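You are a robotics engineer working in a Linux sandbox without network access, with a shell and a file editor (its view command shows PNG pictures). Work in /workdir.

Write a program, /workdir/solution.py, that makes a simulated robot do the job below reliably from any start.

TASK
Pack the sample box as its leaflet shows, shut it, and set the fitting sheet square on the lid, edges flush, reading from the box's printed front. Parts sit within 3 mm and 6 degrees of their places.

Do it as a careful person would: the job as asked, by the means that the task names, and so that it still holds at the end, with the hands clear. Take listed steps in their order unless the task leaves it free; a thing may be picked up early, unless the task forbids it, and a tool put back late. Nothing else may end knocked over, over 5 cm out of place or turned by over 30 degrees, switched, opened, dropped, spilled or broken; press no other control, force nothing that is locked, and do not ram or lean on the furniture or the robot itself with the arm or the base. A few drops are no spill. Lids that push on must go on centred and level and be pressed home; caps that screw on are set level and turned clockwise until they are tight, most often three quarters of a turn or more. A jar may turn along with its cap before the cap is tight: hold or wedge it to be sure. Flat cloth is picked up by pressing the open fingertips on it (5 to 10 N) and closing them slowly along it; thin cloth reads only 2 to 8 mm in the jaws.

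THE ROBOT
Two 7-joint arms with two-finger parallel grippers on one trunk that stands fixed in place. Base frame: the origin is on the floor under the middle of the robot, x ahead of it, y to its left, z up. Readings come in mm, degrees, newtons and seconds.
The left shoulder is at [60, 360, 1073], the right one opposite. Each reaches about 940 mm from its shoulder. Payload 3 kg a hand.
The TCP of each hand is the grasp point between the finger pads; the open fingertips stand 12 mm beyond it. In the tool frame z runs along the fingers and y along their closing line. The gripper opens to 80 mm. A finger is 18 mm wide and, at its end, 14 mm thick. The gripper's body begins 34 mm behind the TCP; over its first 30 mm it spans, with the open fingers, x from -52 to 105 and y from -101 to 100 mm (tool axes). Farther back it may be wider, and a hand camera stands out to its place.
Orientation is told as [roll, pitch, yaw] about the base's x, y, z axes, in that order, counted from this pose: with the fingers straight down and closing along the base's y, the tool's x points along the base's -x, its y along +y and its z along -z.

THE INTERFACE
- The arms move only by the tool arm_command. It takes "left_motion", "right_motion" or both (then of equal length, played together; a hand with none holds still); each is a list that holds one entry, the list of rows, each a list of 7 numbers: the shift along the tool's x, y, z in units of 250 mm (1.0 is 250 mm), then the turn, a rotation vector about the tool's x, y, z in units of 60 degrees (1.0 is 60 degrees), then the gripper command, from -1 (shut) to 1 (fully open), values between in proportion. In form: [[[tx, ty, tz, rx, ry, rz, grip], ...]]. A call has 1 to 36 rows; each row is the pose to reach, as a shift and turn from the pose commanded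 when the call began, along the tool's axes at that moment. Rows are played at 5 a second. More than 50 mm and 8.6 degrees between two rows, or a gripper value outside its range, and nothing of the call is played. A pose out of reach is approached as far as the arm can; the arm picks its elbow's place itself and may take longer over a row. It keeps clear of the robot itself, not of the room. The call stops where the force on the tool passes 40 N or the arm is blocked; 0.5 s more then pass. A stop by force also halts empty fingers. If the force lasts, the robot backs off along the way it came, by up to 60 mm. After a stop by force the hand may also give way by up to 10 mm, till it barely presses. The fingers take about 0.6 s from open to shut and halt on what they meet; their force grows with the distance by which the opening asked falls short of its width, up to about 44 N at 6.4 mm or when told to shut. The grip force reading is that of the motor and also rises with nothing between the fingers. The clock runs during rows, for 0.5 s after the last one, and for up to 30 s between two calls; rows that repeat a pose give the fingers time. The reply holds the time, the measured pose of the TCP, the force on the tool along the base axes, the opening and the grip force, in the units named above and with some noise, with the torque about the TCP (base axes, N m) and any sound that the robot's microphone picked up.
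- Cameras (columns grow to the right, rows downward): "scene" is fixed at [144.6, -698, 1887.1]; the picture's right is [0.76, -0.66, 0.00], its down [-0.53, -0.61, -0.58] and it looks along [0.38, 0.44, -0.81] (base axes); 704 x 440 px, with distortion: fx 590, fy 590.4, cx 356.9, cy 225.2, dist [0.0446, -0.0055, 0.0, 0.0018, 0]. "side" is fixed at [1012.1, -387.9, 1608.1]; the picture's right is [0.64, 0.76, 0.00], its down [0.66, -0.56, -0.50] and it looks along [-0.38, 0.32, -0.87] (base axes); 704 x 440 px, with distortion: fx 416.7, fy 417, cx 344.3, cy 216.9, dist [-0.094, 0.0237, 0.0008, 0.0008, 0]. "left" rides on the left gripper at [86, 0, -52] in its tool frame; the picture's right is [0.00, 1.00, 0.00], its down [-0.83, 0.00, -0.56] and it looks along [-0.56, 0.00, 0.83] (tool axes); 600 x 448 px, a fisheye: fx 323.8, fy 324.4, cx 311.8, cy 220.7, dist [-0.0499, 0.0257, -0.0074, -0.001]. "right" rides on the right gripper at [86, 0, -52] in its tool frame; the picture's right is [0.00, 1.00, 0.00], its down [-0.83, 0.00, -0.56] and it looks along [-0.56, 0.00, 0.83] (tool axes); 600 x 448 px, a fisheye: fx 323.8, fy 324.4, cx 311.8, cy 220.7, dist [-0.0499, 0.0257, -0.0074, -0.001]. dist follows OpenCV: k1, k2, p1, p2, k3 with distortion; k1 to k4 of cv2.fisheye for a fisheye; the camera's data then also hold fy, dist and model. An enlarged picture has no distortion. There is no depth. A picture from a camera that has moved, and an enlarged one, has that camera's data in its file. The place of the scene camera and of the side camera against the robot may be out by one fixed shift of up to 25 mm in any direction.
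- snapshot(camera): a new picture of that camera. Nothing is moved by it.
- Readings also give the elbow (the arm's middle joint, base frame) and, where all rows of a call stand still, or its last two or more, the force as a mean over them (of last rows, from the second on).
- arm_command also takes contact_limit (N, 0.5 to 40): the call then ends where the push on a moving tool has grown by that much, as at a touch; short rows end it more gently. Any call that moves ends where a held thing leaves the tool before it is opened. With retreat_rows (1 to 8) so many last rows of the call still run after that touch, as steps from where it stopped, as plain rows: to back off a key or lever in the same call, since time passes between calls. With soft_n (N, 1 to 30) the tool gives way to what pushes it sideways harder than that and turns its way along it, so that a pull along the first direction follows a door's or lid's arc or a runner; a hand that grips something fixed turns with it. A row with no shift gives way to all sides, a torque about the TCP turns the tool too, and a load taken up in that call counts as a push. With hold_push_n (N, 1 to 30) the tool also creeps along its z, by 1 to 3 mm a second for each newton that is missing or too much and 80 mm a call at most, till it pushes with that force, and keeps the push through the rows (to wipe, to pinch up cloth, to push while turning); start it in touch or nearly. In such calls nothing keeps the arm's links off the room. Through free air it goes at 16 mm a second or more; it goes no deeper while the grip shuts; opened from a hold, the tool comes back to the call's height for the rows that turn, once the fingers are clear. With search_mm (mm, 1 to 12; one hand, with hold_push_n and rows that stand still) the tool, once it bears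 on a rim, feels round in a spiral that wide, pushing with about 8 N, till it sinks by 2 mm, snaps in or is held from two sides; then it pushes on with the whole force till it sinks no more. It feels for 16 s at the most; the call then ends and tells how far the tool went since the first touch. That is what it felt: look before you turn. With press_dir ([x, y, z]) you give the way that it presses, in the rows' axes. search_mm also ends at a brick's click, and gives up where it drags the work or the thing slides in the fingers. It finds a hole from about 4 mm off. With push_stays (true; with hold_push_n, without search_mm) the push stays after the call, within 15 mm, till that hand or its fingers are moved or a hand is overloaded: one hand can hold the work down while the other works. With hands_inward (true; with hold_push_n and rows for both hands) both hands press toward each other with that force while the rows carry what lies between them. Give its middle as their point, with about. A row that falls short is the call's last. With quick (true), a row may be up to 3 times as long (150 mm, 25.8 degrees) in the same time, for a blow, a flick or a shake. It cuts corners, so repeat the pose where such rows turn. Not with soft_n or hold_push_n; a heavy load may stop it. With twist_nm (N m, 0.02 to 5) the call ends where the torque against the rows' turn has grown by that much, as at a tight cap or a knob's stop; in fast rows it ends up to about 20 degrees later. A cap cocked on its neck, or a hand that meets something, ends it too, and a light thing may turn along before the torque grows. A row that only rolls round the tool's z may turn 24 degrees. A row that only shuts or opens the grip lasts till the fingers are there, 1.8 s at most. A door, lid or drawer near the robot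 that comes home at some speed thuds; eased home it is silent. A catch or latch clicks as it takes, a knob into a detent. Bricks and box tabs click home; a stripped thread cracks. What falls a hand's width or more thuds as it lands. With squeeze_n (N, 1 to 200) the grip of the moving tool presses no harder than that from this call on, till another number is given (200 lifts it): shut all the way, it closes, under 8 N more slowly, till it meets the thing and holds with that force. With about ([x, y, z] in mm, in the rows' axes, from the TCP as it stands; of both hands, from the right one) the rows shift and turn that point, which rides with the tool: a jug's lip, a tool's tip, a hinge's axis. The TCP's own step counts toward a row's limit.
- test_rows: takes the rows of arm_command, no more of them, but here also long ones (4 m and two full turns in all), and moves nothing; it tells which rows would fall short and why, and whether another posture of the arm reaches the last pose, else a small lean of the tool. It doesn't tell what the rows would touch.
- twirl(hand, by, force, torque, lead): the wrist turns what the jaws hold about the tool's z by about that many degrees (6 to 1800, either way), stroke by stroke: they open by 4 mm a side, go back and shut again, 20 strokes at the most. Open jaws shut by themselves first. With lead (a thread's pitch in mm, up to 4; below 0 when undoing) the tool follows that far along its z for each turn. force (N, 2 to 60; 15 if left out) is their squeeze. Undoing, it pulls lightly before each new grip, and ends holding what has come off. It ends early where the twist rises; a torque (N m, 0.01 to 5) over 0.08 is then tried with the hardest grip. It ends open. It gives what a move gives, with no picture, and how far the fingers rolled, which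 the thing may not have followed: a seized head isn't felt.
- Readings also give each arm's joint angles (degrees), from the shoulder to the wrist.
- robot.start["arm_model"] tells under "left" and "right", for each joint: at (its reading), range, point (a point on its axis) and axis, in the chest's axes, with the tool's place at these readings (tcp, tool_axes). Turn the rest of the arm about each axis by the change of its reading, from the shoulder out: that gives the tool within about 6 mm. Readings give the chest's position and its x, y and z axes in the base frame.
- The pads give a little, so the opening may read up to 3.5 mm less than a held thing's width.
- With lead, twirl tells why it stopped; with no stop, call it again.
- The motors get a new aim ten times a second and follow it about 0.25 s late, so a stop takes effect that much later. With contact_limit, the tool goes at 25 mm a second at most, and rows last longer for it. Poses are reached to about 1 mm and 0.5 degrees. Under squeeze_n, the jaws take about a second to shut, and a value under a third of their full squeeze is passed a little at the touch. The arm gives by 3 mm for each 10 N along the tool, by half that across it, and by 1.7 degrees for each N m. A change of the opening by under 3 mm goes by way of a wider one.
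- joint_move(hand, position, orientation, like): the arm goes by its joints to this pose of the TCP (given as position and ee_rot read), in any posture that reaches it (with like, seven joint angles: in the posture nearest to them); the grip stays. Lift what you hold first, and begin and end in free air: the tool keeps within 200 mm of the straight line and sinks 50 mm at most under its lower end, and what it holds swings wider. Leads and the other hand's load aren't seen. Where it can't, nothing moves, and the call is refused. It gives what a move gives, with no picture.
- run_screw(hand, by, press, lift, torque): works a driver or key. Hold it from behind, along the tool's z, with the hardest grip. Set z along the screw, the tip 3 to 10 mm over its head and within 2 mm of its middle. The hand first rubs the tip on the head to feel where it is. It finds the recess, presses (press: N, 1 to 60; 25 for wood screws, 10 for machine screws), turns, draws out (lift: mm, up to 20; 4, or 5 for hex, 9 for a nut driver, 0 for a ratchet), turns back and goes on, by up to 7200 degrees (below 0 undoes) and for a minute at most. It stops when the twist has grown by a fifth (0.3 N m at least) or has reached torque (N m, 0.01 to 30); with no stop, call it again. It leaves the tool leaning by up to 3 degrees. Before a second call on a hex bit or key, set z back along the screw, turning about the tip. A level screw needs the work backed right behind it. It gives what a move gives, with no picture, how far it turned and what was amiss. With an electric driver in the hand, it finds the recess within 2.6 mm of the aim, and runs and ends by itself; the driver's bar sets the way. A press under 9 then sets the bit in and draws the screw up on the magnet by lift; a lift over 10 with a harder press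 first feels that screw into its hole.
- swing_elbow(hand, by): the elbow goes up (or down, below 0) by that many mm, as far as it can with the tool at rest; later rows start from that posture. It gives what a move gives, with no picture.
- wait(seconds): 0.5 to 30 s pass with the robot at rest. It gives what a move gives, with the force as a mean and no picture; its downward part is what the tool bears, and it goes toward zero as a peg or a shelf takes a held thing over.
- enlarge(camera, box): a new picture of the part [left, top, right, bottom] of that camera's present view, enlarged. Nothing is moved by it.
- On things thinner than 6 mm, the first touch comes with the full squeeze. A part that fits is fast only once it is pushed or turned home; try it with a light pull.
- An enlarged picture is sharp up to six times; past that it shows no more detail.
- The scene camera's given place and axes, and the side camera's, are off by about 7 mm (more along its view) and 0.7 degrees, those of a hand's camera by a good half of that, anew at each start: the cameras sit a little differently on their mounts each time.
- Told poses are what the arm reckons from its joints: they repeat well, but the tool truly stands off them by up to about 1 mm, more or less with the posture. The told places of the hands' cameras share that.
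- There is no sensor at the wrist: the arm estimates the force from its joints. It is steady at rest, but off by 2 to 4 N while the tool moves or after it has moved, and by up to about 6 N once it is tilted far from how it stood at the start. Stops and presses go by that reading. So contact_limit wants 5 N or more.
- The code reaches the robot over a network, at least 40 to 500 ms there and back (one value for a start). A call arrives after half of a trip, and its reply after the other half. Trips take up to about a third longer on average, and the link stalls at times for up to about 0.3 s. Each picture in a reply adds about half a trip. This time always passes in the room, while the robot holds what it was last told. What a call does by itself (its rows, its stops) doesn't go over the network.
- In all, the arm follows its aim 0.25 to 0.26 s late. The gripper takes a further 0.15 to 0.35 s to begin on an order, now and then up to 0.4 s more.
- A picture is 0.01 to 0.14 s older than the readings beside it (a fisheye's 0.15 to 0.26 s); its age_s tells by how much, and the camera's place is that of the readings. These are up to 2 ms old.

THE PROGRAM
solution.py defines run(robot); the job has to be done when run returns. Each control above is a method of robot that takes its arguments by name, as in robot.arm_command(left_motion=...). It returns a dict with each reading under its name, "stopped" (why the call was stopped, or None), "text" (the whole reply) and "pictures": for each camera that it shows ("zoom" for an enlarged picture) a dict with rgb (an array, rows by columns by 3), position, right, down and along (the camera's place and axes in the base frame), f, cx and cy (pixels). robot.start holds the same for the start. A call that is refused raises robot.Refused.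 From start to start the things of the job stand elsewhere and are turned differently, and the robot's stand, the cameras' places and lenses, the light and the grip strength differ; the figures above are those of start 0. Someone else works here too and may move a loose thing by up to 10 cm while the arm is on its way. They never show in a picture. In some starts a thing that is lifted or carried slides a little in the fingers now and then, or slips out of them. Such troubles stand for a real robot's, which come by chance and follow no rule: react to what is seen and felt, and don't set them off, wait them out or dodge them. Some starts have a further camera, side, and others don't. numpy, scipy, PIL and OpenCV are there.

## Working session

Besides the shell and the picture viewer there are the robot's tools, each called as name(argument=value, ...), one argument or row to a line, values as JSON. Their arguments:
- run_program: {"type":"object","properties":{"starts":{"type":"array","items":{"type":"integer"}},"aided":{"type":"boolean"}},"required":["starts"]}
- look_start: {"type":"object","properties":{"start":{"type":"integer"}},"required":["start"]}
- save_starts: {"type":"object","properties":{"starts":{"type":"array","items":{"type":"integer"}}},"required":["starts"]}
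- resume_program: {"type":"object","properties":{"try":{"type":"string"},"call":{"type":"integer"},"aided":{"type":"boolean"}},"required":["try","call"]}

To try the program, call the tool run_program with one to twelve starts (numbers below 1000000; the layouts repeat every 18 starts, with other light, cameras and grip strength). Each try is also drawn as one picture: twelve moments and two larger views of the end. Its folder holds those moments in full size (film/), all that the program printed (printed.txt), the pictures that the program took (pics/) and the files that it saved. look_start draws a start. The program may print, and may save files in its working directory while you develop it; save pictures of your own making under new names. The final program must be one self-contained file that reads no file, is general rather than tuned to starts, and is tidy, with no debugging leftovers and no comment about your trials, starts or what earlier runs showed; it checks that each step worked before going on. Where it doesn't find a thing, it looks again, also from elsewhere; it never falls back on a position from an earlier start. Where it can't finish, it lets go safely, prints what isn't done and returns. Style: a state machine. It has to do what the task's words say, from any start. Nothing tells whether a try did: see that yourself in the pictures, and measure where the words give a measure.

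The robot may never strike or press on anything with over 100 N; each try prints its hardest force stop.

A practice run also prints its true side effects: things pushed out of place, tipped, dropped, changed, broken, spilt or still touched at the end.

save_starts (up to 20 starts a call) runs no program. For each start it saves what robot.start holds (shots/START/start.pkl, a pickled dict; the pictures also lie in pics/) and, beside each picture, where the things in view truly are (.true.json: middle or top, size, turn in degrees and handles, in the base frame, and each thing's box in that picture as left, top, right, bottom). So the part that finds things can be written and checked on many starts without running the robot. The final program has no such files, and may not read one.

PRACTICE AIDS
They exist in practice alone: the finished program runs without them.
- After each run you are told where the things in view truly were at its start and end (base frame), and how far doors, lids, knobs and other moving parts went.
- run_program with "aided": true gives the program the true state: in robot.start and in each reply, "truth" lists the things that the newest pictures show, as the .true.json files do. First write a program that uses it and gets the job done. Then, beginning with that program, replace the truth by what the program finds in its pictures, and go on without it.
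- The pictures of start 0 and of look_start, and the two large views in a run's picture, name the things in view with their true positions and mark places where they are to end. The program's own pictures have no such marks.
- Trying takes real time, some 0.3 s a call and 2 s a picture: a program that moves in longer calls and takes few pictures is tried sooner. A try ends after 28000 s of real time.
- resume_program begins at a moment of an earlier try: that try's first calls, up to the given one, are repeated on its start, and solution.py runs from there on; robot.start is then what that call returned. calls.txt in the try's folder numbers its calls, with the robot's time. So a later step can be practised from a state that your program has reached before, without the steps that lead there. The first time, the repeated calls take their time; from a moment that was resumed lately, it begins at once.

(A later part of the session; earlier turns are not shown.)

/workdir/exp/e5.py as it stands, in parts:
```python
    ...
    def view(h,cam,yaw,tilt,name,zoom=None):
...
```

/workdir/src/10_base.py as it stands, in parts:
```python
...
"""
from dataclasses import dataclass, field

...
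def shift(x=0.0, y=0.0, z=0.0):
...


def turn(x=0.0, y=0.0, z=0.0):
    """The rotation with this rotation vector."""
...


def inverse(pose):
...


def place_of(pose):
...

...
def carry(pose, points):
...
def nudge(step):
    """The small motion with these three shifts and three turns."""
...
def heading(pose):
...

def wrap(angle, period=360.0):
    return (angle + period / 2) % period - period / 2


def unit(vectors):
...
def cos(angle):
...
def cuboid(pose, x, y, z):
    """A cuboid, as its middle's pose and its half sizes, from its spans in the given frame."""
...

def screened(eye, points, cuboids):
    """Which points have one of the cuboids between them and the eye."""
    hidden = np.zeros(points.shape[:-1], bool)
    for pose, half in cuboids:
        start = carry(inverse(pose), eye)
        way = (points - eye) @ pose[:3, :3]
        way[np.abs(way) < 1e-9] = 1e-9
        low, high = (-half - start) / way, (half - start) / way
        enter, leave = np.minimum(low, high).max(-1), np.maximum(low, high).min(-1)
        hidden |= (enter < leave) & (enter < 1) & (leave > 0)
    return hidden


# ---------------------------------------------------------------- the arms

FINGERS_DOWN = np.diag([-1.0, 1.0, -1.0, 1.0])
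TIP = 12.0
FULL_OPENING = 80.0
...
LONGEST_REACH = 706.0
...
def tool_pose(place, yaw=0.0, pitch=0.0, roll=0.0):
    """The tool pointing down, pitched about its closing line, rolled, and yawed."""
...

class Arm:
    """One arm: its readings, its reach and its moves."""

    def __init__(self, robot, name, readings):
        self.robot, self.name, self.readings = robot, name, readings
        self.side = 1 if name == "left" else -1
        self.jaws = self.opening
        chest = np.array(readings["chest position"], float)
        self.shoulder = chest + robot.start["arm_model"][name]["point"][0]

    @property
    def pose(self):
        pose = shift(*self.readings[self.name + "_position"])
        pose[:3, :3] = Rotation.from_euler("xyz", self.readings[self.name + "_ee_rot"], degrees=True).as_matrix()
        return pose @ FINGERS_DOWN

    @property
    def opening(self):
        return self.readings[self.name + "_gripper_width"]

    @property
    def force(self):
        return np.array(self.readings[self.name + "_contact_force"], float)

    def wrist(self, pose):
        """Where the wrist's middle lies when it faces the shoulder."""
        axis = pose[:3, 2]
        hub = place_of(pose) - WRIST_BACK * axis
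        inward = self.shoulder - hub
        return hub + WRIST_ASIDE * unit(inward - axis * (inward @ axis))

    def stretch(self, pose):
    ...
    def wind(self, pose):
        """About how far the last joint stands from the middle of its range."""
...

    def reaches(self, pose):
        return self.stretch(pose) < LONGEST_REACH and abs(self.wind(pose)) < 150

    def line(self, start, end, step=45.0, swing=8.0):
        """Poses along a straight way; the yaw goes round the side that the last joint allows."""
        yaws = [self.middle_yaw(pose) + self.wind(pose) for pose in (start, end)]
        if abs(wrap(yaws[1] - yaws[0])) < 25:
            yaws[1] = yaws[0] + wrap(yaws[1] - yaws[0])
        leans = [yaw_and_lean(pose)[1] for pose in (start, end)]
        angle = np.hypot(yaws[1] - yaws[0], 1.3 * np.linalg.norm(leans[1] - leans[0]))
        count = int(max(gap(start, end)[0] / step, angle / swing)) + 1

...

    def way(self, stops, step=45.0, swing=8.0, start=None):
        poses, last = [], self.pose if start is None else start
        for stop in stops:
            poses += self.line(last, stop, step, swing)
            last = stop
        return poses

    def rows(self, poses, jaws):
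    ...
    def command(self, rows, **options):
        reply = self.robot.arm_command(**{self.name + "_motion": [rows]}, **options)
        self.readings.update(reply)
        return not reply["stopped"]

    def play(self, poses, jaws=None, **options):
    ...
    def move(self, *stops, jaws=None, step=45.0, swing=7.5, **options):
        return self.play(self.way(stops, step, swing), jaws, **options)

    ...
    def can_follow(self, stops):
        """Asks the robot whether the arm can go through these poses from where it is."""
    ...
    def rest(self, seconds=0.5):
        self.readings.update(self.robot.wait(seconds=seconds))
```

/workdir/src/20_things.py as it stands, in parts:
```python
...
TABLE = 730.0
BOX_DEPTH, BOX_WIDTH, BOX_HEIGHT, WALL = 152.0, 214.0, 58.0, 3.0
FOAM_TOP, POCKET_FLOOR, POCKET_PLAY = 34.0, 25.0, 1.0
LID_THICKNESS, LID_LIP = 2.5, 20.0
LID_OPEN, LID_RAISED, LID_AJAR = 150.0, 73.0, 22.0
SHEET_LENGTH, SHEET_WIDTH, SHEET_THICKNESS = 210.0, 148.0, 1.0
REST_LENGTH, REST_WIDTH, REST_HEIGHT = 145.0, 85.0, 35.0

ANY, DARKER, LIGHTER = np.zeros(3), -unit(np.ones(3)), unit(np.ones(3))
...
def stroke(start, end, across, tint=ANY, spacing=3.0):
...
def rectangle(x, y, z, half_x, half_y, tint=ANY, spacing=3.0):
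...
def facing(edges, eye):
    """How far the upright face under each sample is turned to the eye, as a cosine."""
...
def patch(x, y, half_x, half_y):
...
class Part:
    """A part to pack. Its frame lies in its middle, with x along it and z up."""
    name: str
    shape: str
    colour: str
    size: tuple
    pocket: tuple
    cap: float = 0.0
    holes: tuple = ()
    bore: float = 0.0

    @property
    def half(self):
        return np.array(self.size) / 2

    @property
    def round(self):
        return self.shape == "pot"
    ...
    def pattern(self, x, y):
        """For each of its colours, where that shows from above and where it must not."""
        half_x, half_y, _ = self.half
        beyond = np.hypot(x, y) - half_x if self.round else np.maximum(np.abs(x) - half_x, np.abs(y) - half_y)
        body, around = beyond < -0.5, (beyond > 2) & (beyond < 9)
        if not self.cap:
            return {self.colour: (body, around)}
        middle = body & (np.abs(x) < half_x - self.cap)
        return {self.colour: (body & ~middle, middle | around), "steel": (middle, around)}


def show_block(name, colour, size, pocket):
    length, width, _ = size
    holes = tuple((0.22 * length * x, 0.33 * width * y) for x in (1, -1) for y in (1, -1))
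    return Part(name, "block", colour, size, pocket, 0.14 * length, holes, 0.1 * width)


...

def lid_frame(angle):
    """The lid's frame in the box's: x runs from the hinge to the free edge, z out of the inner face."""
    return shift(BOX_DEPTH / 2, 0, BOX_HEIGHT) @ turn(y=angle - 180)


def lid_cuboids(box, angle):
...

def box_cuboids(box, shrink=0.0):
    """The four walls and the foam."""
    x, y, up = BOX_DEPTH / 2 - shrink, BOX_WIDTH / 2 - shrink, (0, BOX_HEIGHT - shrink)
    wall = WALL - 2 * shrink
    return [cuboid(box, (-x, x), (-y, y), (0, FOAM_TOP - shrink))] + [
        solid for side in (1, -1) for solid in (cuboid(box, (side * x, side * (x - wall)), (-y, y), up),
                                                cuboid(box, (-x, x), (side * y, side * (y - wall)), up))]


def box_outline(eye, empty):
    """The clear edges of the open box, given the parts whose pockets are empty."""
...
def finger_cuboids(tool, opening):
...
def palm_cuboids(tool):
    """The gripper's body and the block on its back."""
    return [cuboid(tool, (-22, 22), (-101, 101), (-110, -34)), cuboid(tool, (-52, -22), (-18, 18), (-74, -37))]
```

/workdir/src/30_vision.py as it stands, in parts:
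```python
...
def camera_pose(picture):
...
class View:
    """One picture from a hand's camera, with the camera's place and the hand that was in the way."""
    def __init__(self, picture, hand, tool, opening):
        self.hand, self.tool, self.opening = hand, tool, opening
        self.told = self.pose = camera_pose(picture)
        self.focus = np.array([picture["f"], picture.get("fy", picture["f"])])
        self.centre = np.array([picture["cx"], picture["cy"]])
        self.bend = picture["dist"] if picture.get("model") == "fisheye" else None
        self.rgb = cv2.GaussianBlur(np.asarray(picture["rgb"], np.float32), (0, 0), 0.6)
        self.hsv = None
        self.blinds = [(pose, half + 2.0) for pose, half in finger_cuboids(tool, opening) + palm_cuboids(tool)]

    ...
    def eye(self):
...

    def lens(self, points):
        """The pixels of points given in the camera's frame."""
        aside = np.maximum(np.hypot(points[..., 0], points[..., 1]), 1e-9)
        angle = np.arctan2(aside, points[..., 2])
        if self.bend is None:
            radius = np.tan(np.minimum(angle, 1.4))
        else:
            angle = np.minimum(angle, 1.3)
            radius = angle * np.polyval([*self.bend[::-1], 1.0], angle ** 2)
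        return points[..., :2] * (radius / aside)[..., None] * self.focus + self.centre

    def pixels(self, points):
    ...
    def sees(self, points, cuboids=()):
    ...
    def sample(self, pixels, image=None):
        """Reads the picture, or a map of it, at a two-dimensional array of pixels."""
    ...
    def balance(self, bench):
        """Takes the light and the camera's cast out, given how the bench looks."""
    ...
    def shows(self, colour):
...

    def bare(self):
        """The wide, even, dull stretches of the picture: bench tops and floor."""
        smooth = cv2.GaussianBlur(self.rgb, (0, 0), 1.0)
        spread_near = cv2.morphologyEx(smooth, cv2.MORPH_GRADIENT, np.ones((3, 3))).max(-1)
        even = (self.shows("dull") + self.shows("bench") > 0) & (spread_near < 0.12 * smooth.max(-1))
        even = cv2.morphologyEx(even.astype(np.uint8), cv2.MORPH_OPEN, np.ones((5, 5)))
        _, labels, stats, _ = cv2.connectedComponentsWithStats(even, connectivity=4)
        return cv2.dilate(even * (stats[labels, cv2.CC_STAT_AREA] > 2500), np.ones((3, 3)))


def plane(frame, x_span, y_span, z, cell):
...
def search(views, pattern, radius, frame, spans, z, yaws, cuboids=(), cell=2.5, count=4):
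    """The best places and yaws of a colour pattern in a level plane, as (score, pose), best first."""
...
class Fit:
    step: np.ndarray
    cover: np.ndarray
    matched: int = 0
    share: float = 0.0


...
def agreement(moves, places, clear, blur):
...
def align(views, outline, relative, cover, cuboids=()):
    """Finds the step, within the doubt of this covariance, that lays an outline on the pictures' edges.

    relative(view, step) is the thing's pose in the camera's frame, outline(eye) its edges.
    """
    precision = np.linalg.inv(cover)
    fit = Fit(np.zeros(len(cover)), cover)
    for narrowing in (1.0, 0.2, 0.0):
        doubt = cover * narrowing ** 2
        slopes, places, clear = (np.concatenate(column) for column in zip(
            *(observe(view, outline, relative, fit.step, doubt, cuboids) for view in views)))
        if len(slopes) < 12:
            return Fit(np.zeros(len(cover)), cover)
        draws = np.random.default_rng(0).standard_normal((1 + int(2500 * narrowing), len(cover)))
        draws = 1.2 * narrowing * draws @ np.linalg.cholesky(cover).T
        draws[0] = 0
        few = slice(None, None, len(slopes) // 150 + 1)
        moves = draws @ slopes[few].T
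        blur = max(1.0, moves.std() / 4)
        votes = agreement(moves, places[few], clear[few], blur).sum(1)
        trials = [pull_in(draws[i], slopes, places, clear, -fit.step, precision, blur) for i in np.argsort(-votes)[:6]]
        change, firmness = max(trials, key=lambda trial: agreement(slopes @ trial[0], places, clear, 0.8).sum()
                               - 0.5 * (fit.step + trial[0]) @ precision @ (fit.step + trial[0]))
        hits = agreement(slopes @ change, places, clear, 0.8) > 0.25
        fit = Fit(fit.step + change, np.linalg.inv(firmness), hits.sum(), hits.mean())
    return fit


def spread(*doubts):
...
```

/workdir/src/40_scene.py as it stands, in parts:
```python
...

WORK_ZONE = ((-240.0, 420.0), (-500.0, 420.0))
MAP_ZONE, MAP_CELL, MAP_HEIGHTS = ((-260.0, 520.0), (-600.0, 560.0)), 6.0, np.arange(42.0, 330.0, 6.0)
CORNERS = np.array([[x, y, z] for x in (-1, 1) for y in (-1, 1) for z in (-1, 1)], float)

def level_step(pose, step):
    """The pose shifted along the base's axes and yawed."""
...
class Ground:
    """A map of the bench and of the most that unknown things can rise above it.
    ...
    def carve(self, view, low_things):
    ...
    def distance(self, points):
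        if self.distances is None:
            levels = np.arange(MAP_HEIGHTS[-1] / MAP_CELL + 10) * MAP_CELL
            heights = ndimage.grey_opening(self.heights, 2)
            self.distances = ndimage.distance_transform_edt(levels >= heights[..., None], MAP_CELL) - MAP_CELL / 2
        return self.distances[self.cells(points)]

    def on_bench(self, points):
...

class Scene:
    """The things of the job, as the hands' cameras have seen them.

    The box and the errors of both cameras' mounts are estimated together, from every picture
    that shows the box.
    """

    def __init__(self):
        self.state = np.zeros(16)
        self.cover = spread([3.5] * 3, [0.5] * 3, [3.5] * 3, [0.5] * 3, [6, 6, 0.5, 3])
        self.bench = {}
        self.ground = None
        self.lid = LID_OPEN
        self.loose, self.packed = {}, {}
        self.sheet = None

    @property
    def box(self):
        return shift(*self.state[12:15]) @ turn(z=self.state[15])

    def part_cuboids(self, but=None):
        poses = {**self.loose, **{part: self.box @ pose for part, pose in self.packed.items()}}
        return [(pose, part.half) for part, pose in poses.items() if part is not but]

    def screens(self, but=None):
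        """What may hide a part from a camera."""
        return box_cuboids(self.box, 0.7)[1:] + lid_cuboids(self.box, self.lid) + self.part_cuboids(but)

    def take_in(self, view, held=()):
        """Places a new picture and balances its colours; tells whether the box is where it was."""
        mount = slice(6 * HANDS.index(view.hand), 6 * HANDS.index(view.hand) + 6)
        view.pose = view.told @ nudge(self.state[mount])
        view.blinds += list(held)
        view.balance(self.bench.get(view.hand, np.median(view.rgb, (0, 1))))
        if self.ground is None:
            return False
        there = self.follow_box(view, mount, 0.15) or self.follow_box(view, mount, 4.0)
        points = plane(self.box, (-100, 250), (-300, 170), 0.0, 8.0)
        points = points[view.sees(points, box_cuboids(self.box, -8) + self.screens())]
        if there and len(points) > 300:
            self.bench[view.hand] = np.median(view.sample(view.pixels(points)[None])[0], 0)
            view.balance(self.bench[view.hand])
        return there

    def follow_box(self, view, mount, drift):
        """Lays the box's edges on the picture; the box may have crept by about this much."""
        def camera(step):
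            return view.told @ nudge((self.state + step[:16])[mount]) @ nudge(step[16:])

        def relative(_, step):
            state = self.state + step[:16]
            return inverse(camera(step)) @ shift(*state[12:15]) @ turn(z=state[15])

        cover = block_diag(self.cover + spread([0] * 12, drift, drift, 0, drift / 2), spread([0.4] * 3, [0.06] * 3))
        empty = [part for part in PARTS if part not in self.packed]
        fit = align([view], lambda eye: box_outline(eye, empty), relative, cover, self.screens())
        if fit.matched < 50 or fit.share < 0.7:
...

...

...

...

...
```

View /tmp/a.png

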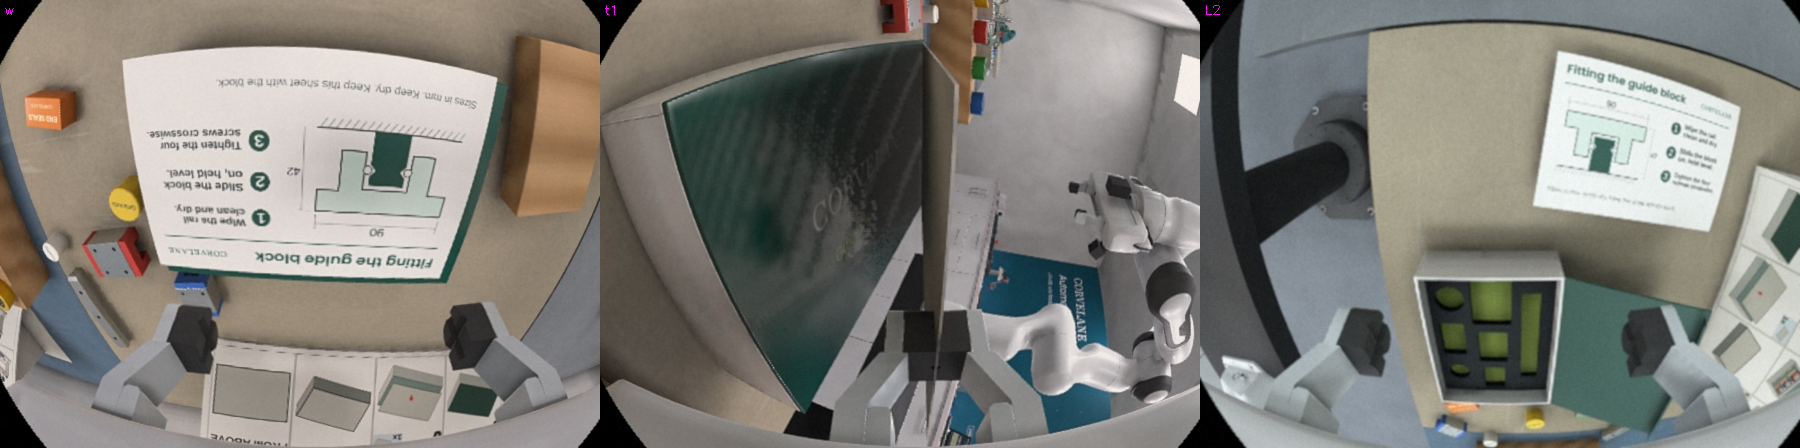

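```bash
cd /workdir; python3 - <<'P'
s=open('src/10_base.py').read()
s=s.replace('from dataclasses import dataclass, field','from collections import Counter\nfrom dataclasses import dataclass\nfrom functools import lru_cache\nfrom itertools import product')
a=s.index('def screened'); b=s.index('# ---------------------------------------------------------------- the arms')
s=s[:a]+'''def screened(eye, points, cuboids):
    """Which points have one of the cuboids between them and the eye."""
    rays = points.reshape(-1, 3) - eye
    ways, hidden = unit(rays), np.zeros(len(rays), bool)
    for pose, half in cuboids:
        toward = place_of(pose) - eye
        tangent = toward @ toward - half @ half
        near = ways @ toward > (np.sqrt(tangent) if tangent > 0 else -np.inf)
        start, way = -toward @ pose[:3, :3], rays[near] @ pose[:3, :3] + 1e-9
        low, high = (-half - start) / way, (half - start) / way
        enter, leave = np.minimum(low, high).max(1), np.maximum(low, high).min(1)
        hidden[near] |= (enter < leave) & (enter < 1) & (leave > 0)
    return hidden.reshape(points.shape[:-1])


'''+s[b:]
s=s.replace('''def wrap(angle''','''def tilt(pose):
    return np.degrees(np.arccos(np.clip(pose[2, 2], -1, 1)))


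def levelled(pose):
    return shift(*place_of(pose)) @ turn(z=heading(pose))


def wrap(angle''')
a=s.index('class Arm:'); b=s.index('    def wrist(self')
s=s[:a]+'''class Arm:
    """One arm: its readings, its reach and its moves."""

    def __init__(self, robot, name):
        self.robot, self.name = robot, name
        self.side = 1 if name == "left" else -1
        self.read(robot.start)
        self.jaws = self.opening
        self.shoulder = np.add(robot.start["chest position"], robot.start["arm_model"][name]["point"][0])
        self.mount = inverse(self.pose) @ camera_pose(robot.start["pictures"][name])

    def read(self, reply):
        pose = shift(*reply[self.name + "_position"])
        pose[:3, :3] = Rotation.from_euler("xyz", reply[self.name + "_ee_rot"], degrees=True).as_matrix()
        self.pose = pose @ FINGERS_DOWN
        self.opening = reply[self.name + "_gripper_width"]
        self.stopped = reply.get("stopped")

    def picture(self):
        picture = self.robot.snapshot(camera=self.name)["pictures"][self.name]
        self.pose = camera_pose(picture) @ inverse(self.mount)
        return View(picture, self.name, self.pose, self.opening)

'''+s[b:]
s=s.replace('''    def way(self, stops, step=45.0, swing=8.0, start=None):
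        poses, last = [], self.pose if start is None else start
        for stop in stops:
            poses += self.line(last, stop, step, swing)
            last = stop
        return poses
''','''    def way(self, stops, step=45.0, swing=8.0, dwell=0):
        """Poses through all the stops, resting at each corner for so many rows."""
        poses, last = [], self.pose
        for stop in stops:
            poses += poses[-1:] * dwell + self.line(last, stop, step, swing)
            last = stop
        return poses
''')
s=s.replace('''        reply = self.robot.arm_command(**{self.name + "_motion": [rows]}, **options)
        self.readings.update(reply)
        return not reply["stopped"]
''','''        self.read(self.robot.arm_command(**{self.name + "_motion": [rows]}, **options))
        return not self.stopped
''')
s=s.replace('return self.play(self.way(stops, step, swing), jaws, **options)','return self.play(self.way(stops, step, swing, dwell=1), jaws, **options)')
s=s.replace('self.readings.update(self.robot.wait(seconds=seconds))','self.read(self.robot.wait(seconds=seconds))')
s=s.replace('''    def reaches(self, pose):
        return self.stretch(pose) < LONGEST_REACH and abs(self.wind(pose)) < 150
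''','''    def reaches(self, pose):
        return self.stretch(pose) < LONGEST_REACH and abs(self.wind(pose)) < 145

    def viewpoint(self, eye, yaw, slant):
        """The tool's pose with its camera at this place, or as near as the arm gets, looking down at this slant."""
        pose = tool_pose((0, 0, 0), yaw, tilt(self.mount) - slant)
        pose = shift(*(eye - carry(pose, place_of(self.mount)))) @ pose
        while self.stretch(pose) > LONGEST_REACH - 15:
            pose = shift(*5 * unit(self.shoulder - self.wrist(pose)) * [1, 1, 0]) @ pose
        return pose
''')
open('src/10_base.py','w').write(s)

s=open('src/20_things.py').read()
s=s.replace('''    pocket: tuple
    cap''','''    pocket: tuple
    depth: float
    squeeze: float
    cap''')
s=s.replace('''"""A part to pack. Its frame lies in its middle, with x along it and z up."""''','''"""A part to pack. Its frame lies in its middle, with x along it and z up.

    depth is how far the fingertips reach down its sides on the way into the box, squeeze how hard they hold.
    """''')
a=s.index('def show_block'); b=s.index('def lid_frame')
s=s[:a]+'''def show_block(name, colour, size, pocket, depth):
    length, width, _ = size
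    holes = tuple((0.22 * length * x, 0.33 * width * y) for x in (1, -1) for y in (1, -1))
    return Part(name, "block", colour, size, pocket, depth, 200, 0.14 * length, holes, 0.1 * width)


PARTS = (
    Part("rail", "rail", "steel", (140, 20, 20), (46, 0), 9, 200, holes=((-44.8, 0), (0, 0), (44.8, 0)), bore=5.6),
    show_block("small block", "green", (38, 26, 20), (0, -72), 11),
    show_block("medium block", "blue", (50, 34, 23), (0, -13), 11),
    show_block("large block", "red", (62, 44, 26), (0, 58), 9),
    Part("white pot", "pot", "white", (26, 26, 26), (-47, -62), 13, 25),
    Part("orange pack", "pack", "orange", (50, 28, 24), (-49, 0), 12, 25),
    Part("yellow pot", "pot", "yellow", (32, 32, 28), (-47, 62), 13, 25),
)


'''+s[b:]
s=s.replace('''def box_cuboids''','''def lid_outline(eye):
    """The lid's free edges, in its own frame."""
    x, y = BOX_DEPTH, BOX_WIDTH / 2
    near = 0.0 if eye[2] > 0 else -LID_THICKNESS
    far = -LID_THICKNESS - near
    found = []
    for start, end, out in (((0, y), (x, y), (0, 1)), ((0, -y), (x, -y), (0, -1)), ((x, -y), (x, y), (1, 0))):
        z = far if (eye[:2] - start) @ out > 0 else near
        found.append(stroke((*start, z), (*end, z), (*out, 0), LIGHTER))
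    return np.concatenate(found)


def shut_box_outline(eye):
    """The edges where the shut lid ends against the white walls or the bench."""
    top, seam = (rectangle(0, 0, z, BOX_DEPTH / 2, BOX_WIDTH / 2, LIGHTER) for z in (LID_TOP, BOX_HEIGHT))
    return np.concatenate([top[facing(top, eye) <= 0], seam[facing(seam, eye) > 0]])


def sheet_outline(_):
    return rectangle(0, 0, 0, SHEET_LENGTH / 2, SHEET_WIDTH / 2, DARKER)


def plain_pattern(colour, half_x, half_y):
    def pattern(x, y):
        return {colour: (patch(x, y, half_x, half_y), patch(x, y, half_x + 14, half_y + 14) & ~patch(x, y, half_x + 3, half_y + 3))}
    return pattern


def box_cuboids''')
s=s.replace('LID_OPEN, LID_RAISED','LID_TOP = BOX_HEIGHT + LID_THICKNESS\nLID_OPEN, LID_RAISED')
s=s.replace('''    return [cuboid(tool, (-22, 22), (-101, 101), (-110, -34)), cuboid(tool, (-52, -22), (-18, 18), (-74, -37))]''',
'''    return [cuboid(tool, (-20, 20), (-94, 94), (-42, -34)), cuboid(tool, (-22, 22), (-101, 101), (-110, -41)),
            cuboid(tool, (-52, -22), (-18, 18), (-74, -37))]''')
open('src/20_things.py','w').write(s)

s=open('src/30_vision.py').read()
s=s.replace('''        self.told = self.pose = camera_pose(picture)
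''','''        self.told = self.pose = camera_pose(picture)
        self.mount = inverse(tool) @ self.told
''')
s=s.replace('''    def lens(self''','''    @property
    def true_tool(self):
        """Where the tool stands against the things in this picture."""
        return self.pose @ inverse(self.mount)

    def lens(self''')
s=s.replace('''    matched: int = 0
    share: float = 0.0
''','''    samples: int = 0
    matched: int = 0
    score: float = 0.0

    @property
    def share(self):
        return self.matched / max(self.samples, 1)
''')
s=s.replace('''        hits = agreement(slopes @ change, places, clear, 0.8) > 0.25
        fit = Fit(fit.step + change, np.linalg.inv(firmness), hits.sum(), hits.mean())''','''        hits = agreement(slopes @ change, places, clear, 0.8)
        fit = Fit(fit.step + change, np.linalg.inv(firmness), len(hits), (hits > 0.25).sum(), hits.sum())''')
open('src/30_vision.py','w').write(s)

s=open('src/40_scene.py').read()
s=s.replace('heights = ndimage.grey_opening(self.heights, 2)','heights = ndimage.grey_closing(ndimage.grey_opening(self.heights, 3), 9)')
s=s[:s.index('class Scene:')]+'''class Scene:
    """The things of the job, as the hands' cameras have seen them.

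    The box and the errors of both cameras' mounts are estimated together, from every picture
    that shows the box.
    """

    def __init__(self):
        self.state = np.zeros(16)
        self.cover = spread([3.5] * 3, [0.5] * 3, [3.5] * 3, [0.5] * 3, [6, 6, 0.5, 3])
        self.bench = {}
        self.ground = None
        self.lid = LID_OPEN
        self.loose, self.packed = {}, {}
        self.sheet = self.rest = None

    @property
    def box(self):
        return shift(*self.state[12:15]) @ turn(z=self.state[15])

    @property
    def sheet_place(self):
        """Where the sheet's face belongs: on the lid, with its heading toward the hinge."""
        return self.box @ shift(z=LID_TOP + SHEET_THICKNESS) @ turn(z=-90)

    def part_cuboids(self, but=()):
        poses = {**self.loose, **{part: self.box @ pose for part, pose in self.packed.items()}}
        return [(pose, part.half) for part, pose in poses.items() if part not in but]

    def sheet_cuboids(self):
        """The sheet, and the rest that it lay on."""
        x, y = SHEET_LENGTH / 2, SHEET_WIDTH / 2
        sheet = [] if self.sheet is None else [cuboid(self.sheet, (-x, x), (-y, y), (-SHEET_THICKNESS, 0))]
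        return sheet + ([] if self.rest is None else [(self.rest, np.array(REST_SIZE) / 2 + [4, 8, 0])])

    def screens(self, but=()):
        """What may hide a part from a camera."""
        return box_cuboids(self.box, 0.7) + lid_cuboids(self.box, self.lid) + self.part_cuboids(but) + self.sheet_cuboids()

    def map_ground(self, view):
        self.ground.carve(view, [cuboid(self.box, (-BOX_DEPTH / 2, BOX_DEPTH / 2), (-BOX_WIDTH / 2, BOX_WIDTH / 2), (0, BOX_HEIGHT))]
                          + self.part_cuboids() + self.sheet_cuboids())

    # The box and its lid

    def take_in(self, view):
        """Places a new picture and balances its colours; tells whether it shows the box."""
        view.mount = view.mount @ nudge(self.state[MOUNTS[view.hand]])
        view.pose = view.tool @ view.mount
        view.balance(self.bench.get(view.hand, np.median(view.rgb, (0, 1))))
        there = self.ground is not None and (self.follow_box(view, 0.15) or self.follow_box(view, 4.0))
        if not there and not self.find_box(view):
            return False
        points = plane(self.box, (-100, 250), (-300, 170), 0.0, 8.0)
        points = points[view.sees(points, box_cuboids(self.box, -8) + self.screens())]
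        if len(points) > 400:
            self.bench[view.hand] = np.median(view.sample(view.pixels(points)[None])[0], 0)
            view.balance(self.bench[view.hand])
        return True

    def follow_box(self, view, drift):
        """Lays the box's edges on the picture; the box may have crept by about this much."""
        def camera(step):
            return view.told @ nudge((self.state + step[:16])[MOUNTS[view.hand]]) @ nudge(step[16:])

        def relative(_, step):
            state = self.state + step[:16]
            return inverse(camera(step)) @ shift(*state[12:15]) @ turn(z=state[15])

        def outline(eye):
            return box_outline(eye, [part for part in PARTS if part not in self.packed]) if self.lid else shut_box_outline(eye)

        cover = block_diag(self.cover + spread([0] * 12, drift, drift, 0, drift / 2), spread([0.4] * 3, [0.06] * 3))
        fit = align([view], outline, relative, cover, self.screens()[1:] if self.lid else self.sheet_cuboids())
        if fit.matched < 50 or fit.share < 0.7:
            return False
        view.pose = camera(fit.step)
        self.state, self.cover = self.state + fit.step[:16], fit.cover[:16, :16]
        view.mount = inverse(view.tool) @ view.told @ nudge(self.state[MOUNTS[view.hand]])
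        return True

    def find_box(self, view):
        before = self.state, self.cover
        pattern, z = (box_pattern, FOAM_TOP) if self.lid else (plain_pattern("teal", BOX_DEPTH / 2, BOX_WIDTH / 2), LID_TOP)
        for score, pose in search([view], pattern, 160, shift(z=TABLE), BOX_ZONE, z, range(-60, 61, 4), cell=4.0):
            self.state = np.r_[self.state[:12], pose[:2, 3], TABLE, heading(pose)]
            self.cover = block_diag(self.cover[:12, :12], spread([6, 6, 0.5, 3]))
            if score > 0.3 and self.follow_box(view, 0.15):
                self.ground = self.ground or Ground(self.box)
                return True
            self.state, self.cover = before
        return False

    def lid_angle(self, view):
        """The angle at which the lid's edges and its colour fit the picture best, or None."""
        best, found = 10.0, None
        face = plane(np.eye(4), (10, BOX_DEPTH - 5), (10 - BOX_WIDTH / 2, BOX_WIDTH / 2 - 5), 0.0, 8.0).reshape(-1, 3)
        for guess in np.arange(0.0, LID_OPEN + 1, 7.5):
            fit = align([view], lid_outline, lambda _, step: inverse(view.pose) @ self.box @ lid_frame(guess + step[0]), spread(3.0))
            points = carry(self.box @ lid_frame(guess + fit.step[0]), face)
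            score = fit.score * view.share("teal", points) ** 2
            if score > best and fit.share > 0.5:
                best, found = score, guess + fit.step[0]
        return found

    # The parts

    def fit_part(self, part, pose, views, doubt=2.5):
        """The part's pose on the bench near this one, or None where the pictures do not bear it out."""
        screens = self.screens([part])
        fit = align(views, part.outline, lambda view, step: inverse(view.pose) @ level_step(pose, step),
                    spread(doubt, doubt, 0.4, 0.01 if part.round else 60 * doubt / part.size[0] + 1), screens)
        pose = level_step(pose, fit.step)
        coloured = max(view.share(part.colour, carry(pose, part.painted()), screens) for view in views)
        return pose if fit.matched > 20 and fit.share > 0.55 and coloured > 0.4 else None

    def find_part(self, part, views):
        yaws = [0] if part.round else np.arange(0, 180, 300 / part.size[0] + 2)
        screens = box_cuboids(self.box) + lid_cuboids(self.box, self.lid)
        for score, top in search(views, part.pattern, part.half[0] + 16, self.box, WORK_ZONE, part.size[2], yaws, screens):
            pose = self.fit_part(part, top @ shift(z=-part.half[2]), views) if score > 0.25 else None
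            if pose is not None:
                self.loose[part] = pose
                return True
        return False

    def review(self, view):
        """Checks on the loose parts that lie in plain view; one that has gone is looked for, or else forgotten."""
        for part, pose in list(self.loose.items()):
            top = carry(pose, part.painted())
            if np.linalg.norm(place_of(pose) - view.eye) < 330 and view.sees(top, self.screens([part])).mean() > 0.7:
                self.loose[part] = self.fit_part(part, pose, [view])
                if self.loose[part] is None:
                    del self.loose[part]
                    self.find_part(part, [view])

    def fit_held(self, part, hold, view):
        """The part's pose in the tool, which may have slid along the pads, or None."""
        def relative(_, step):
            return inverse(view.mount) @ nudge(step) @ hold

        steady, slid = (align([view], part.outline, relative, cover, box_cuboids(self.box, 0.7))
                        for cover in (spread(1.0, 0.3, 0.3, 0.3, 0.6, 0.3), spread(4.0, 0.3, 2.5, 0.3, 5.0, 0.3)))
        fit = slid if slid.score > 1.1 * steady.score else steady
        return nudge(fit.step) @ hold if fit.matched > 20 and fit.share > 0.5 else None

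    def fit_in_box(self, part, view):
        """The pose of a part that was let go in its pocket, or None, and whether it lies flat on the floor of it."""
        seat = self.box @ part.seat()
        yaw = 0.01 if part.round else 1.0

        def relative(_, step):
            return inverse(view.pose) @ seat @ nudge(step)

        flat, free = (align([view], part.outline, relative, cover, self.screens([part]))
                      for cover in (spread(0.8, 0.8, 0.2, 0.2, 0.2, yaw), spread(2.5, 2.5, 4.0, 6.0, 6.0, 2 * yaw)))
        seated = flat.share > 0.5 and flat.score > 0.8 * free.score and np.abs(flat.step[:2]).max() < 2.2
        fit = flat if seated else free
        return seat @ nudge(fit.step) if fit.share > 0.5 else None, seated

    # The sheet

    def fit_sheet(self, pose, views, doubt):
        screens = lid_cuboids(self.box, self.lid) + box_cuboids(self.box, 0.7)
        fit = align(views, sheet_outline, lambda view, step: inverse(view.pose) @ level_step(pose, step),
                    spread(doubt, doubt, 0.4, doubt / 2), screens)
        return level_step(pose, fit.step) if fit.matched > 40 and fit.share > 0.7 else None

    def find_sheet(self, views, height):
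        """Finds the sheet lying level at this height, with y toward its heading, which is its darkest margin."""
        screens = lid_cuboids(self.box, self.lid) + box_cuboids(self.box, 0.7)
        for score, pose in search(views, plain_pattern("white", SHEET_LENGTH / 2, SHEET_WIDTH / 2), 152, self.box,
                                  SHEET_ZONE, height, range(0, 180, 4), screens, cell=4.0):
            pose = self.fit_sheet(pose, views, 4.0) if score > 0.25 else None
            if pose is not None:
                margin = plane(np.eye(4), (-95, 95), (48, 68), 0.0, 1.0).reshape(-1, 3)
                self.sheet = max((pose, pose @ turn(z=180)), key=lambda way: max(
                    view.ink(carry(way, margin), screens) for view in views))
                return True
        return False
'''
s=s.replace('''WORK_ZONE = ((-240.0, 420.0), (-500.0, 420.0))
''','''BOX_ZONE = ((350.0, 950.0), (-400.0, 400.0))
WORK_ZONE, SHEET_ZONE = ((-240.0, 420.0), (-500.0, 420.0)), ((-320.0, 440.0), (-340.0, 560.0))
''').replace('''CORNERS =''','''MOUNTS = {"right": slice(0, 6), "left": slice(6, 12)}
CORNERS =''')
open('src/40_scene.py','w').write(s)

s=open('src/30_vision.py').read()
s=s.replace('''    def bare(self):''','''    def read_at(self, points, image, cuboids):
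        """A map's values at those of the points that are in sight; nothing, if few are."""
        seen = points[self.sees(points, cuboids)]
        return self.sample(self.pixels(seen)[None], image)[0] if len(seen) > 0.25 * len(points) else np.zeros(1)

    def share(self, colour, points, cuboids=()):
        return self.read_at(points, self.shows(colour), cuboids).mean()

    def ink(self, points, cuboids=()):
        """How much darker than the paper the print makes this stretch of it."""
        values = self.read_at(points, self.rgb[..., 0], cuboids) + 1.0
        return 1 - values.mean() / np.percentile(values, 80)

    def bare(self):''')
open('src/30_vision.py','w').write(s)
s=open('src/20_things.py').read()
s=s.replace('REST_LENGTH, REST_WIDTH, REST_HEIGHT = 145.0, 85.0, 35.0','REST_SIZE = 145.0, 85.0, 35.0')
s=s.replace('''        return {self.colour: (body & ~middle, middle | around), "steel": (middle, around)}
''','''        return {self.colour: (body & ~middle, middle | around), "steel": (middle, around)}

    def painted(self):
        """Points on its top that have its own colour."""
        x, y, z = self.half
        top = plane(np.eye(4), (-x, x), (-y, y), z, 1.5)
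        return top[self.pattern(top[..., 0], top[..., 1])[self.colour][0]]
''')
open('src/20_things.py','w').write(s)
P
cat > src/50_plan.py <<'E'
# ---------------------------------------------------------------- planning

CRUISE = TABLE + 260.0
STAND_OFF = 55.0
WIDEST_GRASP = 66.0
RELEASE_PLAY = 4.5


def skin(cuboids, spacing, radius=0.0):
    """Spheres, as rows of x, y, z and radius, on the faces of the cuboids."""
    found = []
    for pose, half in cuboids:
        grid = np.stack(np.meshgrid(*(np.linspace(-1, 1, int(2 * size / spacing) + 2) for size in half)), -1).reshape(-1, 3)
        found.append(carry(pose, grid[np.abs(grid).max(1) == 1] * half))
    points = np.concatenate(found)
    return np.c_[points, np.full(len(points), radius)]


@lru_cache(maxsize=None)
def hand_spheres(opening):
    tool = np.eye(4)
    camera = [cuboid(tool, (64, 107), (-15, 15), (-75, -32)), cuboid(tool, (22, 64), (-6, 6), (-95, -60))]
    flange = [[0, 0, -back, 52] for back in (120, 160, 200, 235)] + [[0, aside, -115, 34] for aside in (-80, 80)]
    return np.concatenate([skin(finger_cuboids(tool, opening), 7), skin(palm_cuboids(tool) + camera, 14, 1.5), flange])


def arm_spheres(arm, tool, opening, load=()):
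    """Spheres that stand for the hand, what it holds, the wrist and the forearm, which rises to the elbow."""
    hand = np.concatenate([hand_spheres(round(opening * 2) / 2)] + [skin([solid], 10) for solid in load])
    wrist = arm.wrist(tool)
    inward = unit(arm.shoulder - wrist)
    across = unit(np.cross(tool[:3, 2], inward))
    rising = unit(inward + [0, 0, 0.5])
    links = [wrist + aside * across + up * rising for aside in (-60, 0, 60) for up in (0, 80, 160)]
    return np.concatenate([np.c_[carry(tool, hand[:, :3]), hand[:, 3]], np.c_[links, np.full(len(links), 62.0)]])


class Room:
    """What an arm must keep clear of."""

    def __init__(self, cuboids, ground=None):
        self.ground = ground
        self.back = np.array([inverse(pose) for pose, _ in cuboids])
        self.halves = np.array([half for _, half in cuboids])

    def clearance(self, spheres):
        points, radii = spheres[:, :3], spheres[:, 3]
        local = points @ self.back[:, :3, :3].transpose(0, 2, 1) + self.back[:, None, :3, 3]
        beyond = np.abs(local) - self.halves[:, None]
        distances = (np.linalg.norm(np.maximum(beyond, 0), axis=-1) + np.minimum(beyond.max(-1), 0)).min(0)
        distances = np.minimum(distances, points[:, 2] - TABLE)
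        if self.ground:
            distances = np.minimum(distances, self.ground.distance(points) - 3)
        return (distances - radii).min()


@dataclass
class Grasp:
    """A way to hold a part: the tool's pose, the part's pose in the tool, and the way out from there."""
    tool: np.ndarray
    hold: np.ndarray
    span: float
    jaws: float
    out: np.ndarray

    @property
    def stand_off(self):
        return shift(*STAND_OFF * self.out) @ self.tool


class Planner:
    """Chooses grasps, places and routes that keep an arm clear of the scene."""

    def __init__(self, scene, arm):
        self.scene, self.arm = scene, arm

    def room(self, but=(), lid=None):
        scene = self.scene
        return Room(box_cuboids(scene.box) + lid_cuboids(scene.box, scene.lid if lid is None else lid)
                    + scene.part_cuboids(but) + scene.sheet_cuboids(), scene.ground)

    def clearance(self, room, tool, opening, load=()):
        return room.clearance(arm_spheres(self.arm, tool, opening, load))

    def way_out(self, room, tool, jaws, hold, part, margin):
        """A direction in which the hand can come and leave, with and without the part, or None."""
        if self.clearance(room, tool, jaws) < margin:
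            return None
        for out in (np.array([0.0, 0.0, 1.0]), -tool[:3, 2]):
            poses = [shift(*back * out) @ tool for back in (8, 18, 30, 42, STAND_OFF)]
            if self.arm.reaches(poses[-1]) and all(self.clearance(room, pose, jaws, [(hold, part.half)]) > margin for pose in poses):
                return out
        return None

    def grasp_options(self, part, pose):
        """Grasps in reach, the most natural first, as (tool, hold, span, whether it may go straight into the box)."""
        options = []
        for yaw, pitch, roll, along in product(range(0, 360, 15 if part.round else 90), range(-48, 49, 12),
                                               (0, 8, -8, 16, -16), (0, 20, -20, 35, -35) if part.shape == "rail" else (0,)):
            span = part.size[1 if part.round or yaw % 180 == 0 else 0]
            if span > WIDEST_GRASP or part.round and roll:
                continue
            plain = abs(pitch) <= 12 and not roll and not along
            point = along, 0, part.half[2] + (TIP - part.depth if plain else -1.0)
            tool = levelled(pose) @ tool_pose(point, yaw, pitch, roll)
            if self.arm.reaches(tool):
                hold = inverse(tool_pose(point, 0 if part.round else yaw, pitch))
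                plain = plain and (part.round or (yaw % 180 == 90) == (part.shape == "pack"))
                cost = abs(pitch) + 3 * abs(roll) + abs(along) + abs(self.arm.wind(tool) - 20) / 15 + 40 * (not plain)
                options.append((cost, len(options), tool, hold, span, plain))
        return [option[2:] for option in sorted(options)]

    def grasps(self, part, pose, room, straight_in=False):
        """The grasps that are clear; roomy ones come before tight ones."""
        options = [option for option in self.grasp_options(part, pose) if option[3] or not straight_in]
        for plain, (play, margin) in product((True, False), ((8.0, 5.0), (4.5, 2.0))):
            for tool, hold, span, kind in options:
                aslant = part.size[2] * abs(tool[2, 1])
                jaws = min(span + 2 * play + aslant, FULL_OPENING)
                out = self.way_out(room, tool, jaws, hold, part, margin) if kind == plain else None
                if out is not None:
                    yield Grasp(tool, hold, span, jaws, out)

    def can_grasp(self, part, but=(), lid=None):
        return next(self.grasps(part, self.scene.loose[part], self.room([part, *but], lid)), None) is not None

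    def packing(self, part, hold, span):
        """Where in the box's frame to let the part go: as deep in its pocket and as level as the hand can get it."""
        scene, depth = self.scene, FOAM_TOP - POCKET_FLOOR
        room = Room(box_cuboids(scene.box) + lid_cuboids(scene.box, LID_OPEN) + scene.part_cuboids([part]))
        options = []
        for yaw, lean, sink in product(range(0, 360, 90 if part.round else 180),
                                       (0, 3, 5, 7, 9) if part.shape == "rail" else (0,), (8, 7, 6, 5, 4, 3)):
            pivot = shift(*part.pocket, FOAM_TOP - sink / 2)
            aim = pivot @ turn(y=-lean) @ inverse(pivot) @ part.seat(depth - sink) @ turn(z=yaw)
            tool = scene.box @ aim @ inverse(hold)
            if self.arm.reaches(tool) and tool[2, 2] < -cos(20):
                aside = np.linalg.norm((tool @ self.arm.mount)[:2, 3] - scene.box[:2, 3])
                options.append((lean - 1.5 * sink + aside / 20, len(options), aim, tool))
        for _, _, aim, tool in sorted(options):
            if all(self.clearance(room, shift(z=up) @ tool, span + RELEASE_PLAY) > 1.2 for up in (0, 10, 20)):
                return aim
        return None

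    def parking(self, part, hold, span):
        """A way to set the part down on a free spot from which it can go straight into the box, or None."""
        scene = self.scene
        room, later = self.room([part]), self.room([part], LID_OPEN)
        here = place_of(self.arm.pose)
        spots = []
        for point, yaw in product(plane(scene.box, (-150, 240), (-360, 40), part.half[2], 15.0).reshape(-1, 3), range(0, 360, 30)):
            pose = shift(*point) @ turn(z=yaw)
            if self.arm.stretch(pose @ FINGERS_DOWN) < LONGEST_REACH - 25:
                spots.append((np.linalg.norm(point - here), len(spots), pose))
        outline = skin([(np.eye(4), part.half * [1, 1, 0])], 10)
        for free in (38.0, 26.0, 16.0):
            for _, _, pose in sorted(spots):
                points = carry(pose, outline[:, :3])
                tool = pose @ inverse(hold)
                if not scene.ground.on_bench(points) or later.sideways(points) < free or not self.arm.reaches(tool):
                    continue
                out = self.way_out(room, tool, span + 12, hold, part, 4.0)
                if out is not None and next(self.grasps(part, pose, later, True), None) and self.arm.can_follow([tool]):
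                    return Grasp(tool, hold, span, span + 12, out)
        return None

    def route(self, goal, opening, load=()):
        """Stops that lead to the goal: up, across at the lowest height that is clear, and down."""
        start, room = self.arm.pose, self.room()
        margin = min(12.0, *(self.clearance(room, pose, opening, load) - 1 for pose in (start, goal)))
        lowest = max(start[2, 3], goal[2, 3])
        for height in [None, *np.arange(lowest, max(lowest, CRUISE) + 20, 20)]:
            stops = [goal] if height is None else [shift(z=height - pose[2, 3]) @ pose for pose in (start, goal)] + [goal]
            if all(self.clearance(room, pose, opening, load) > margin for pose in self.arm.way(stops, 15.0, 8.0)):
                break
        return stops
E
```

```text
(no output)
```

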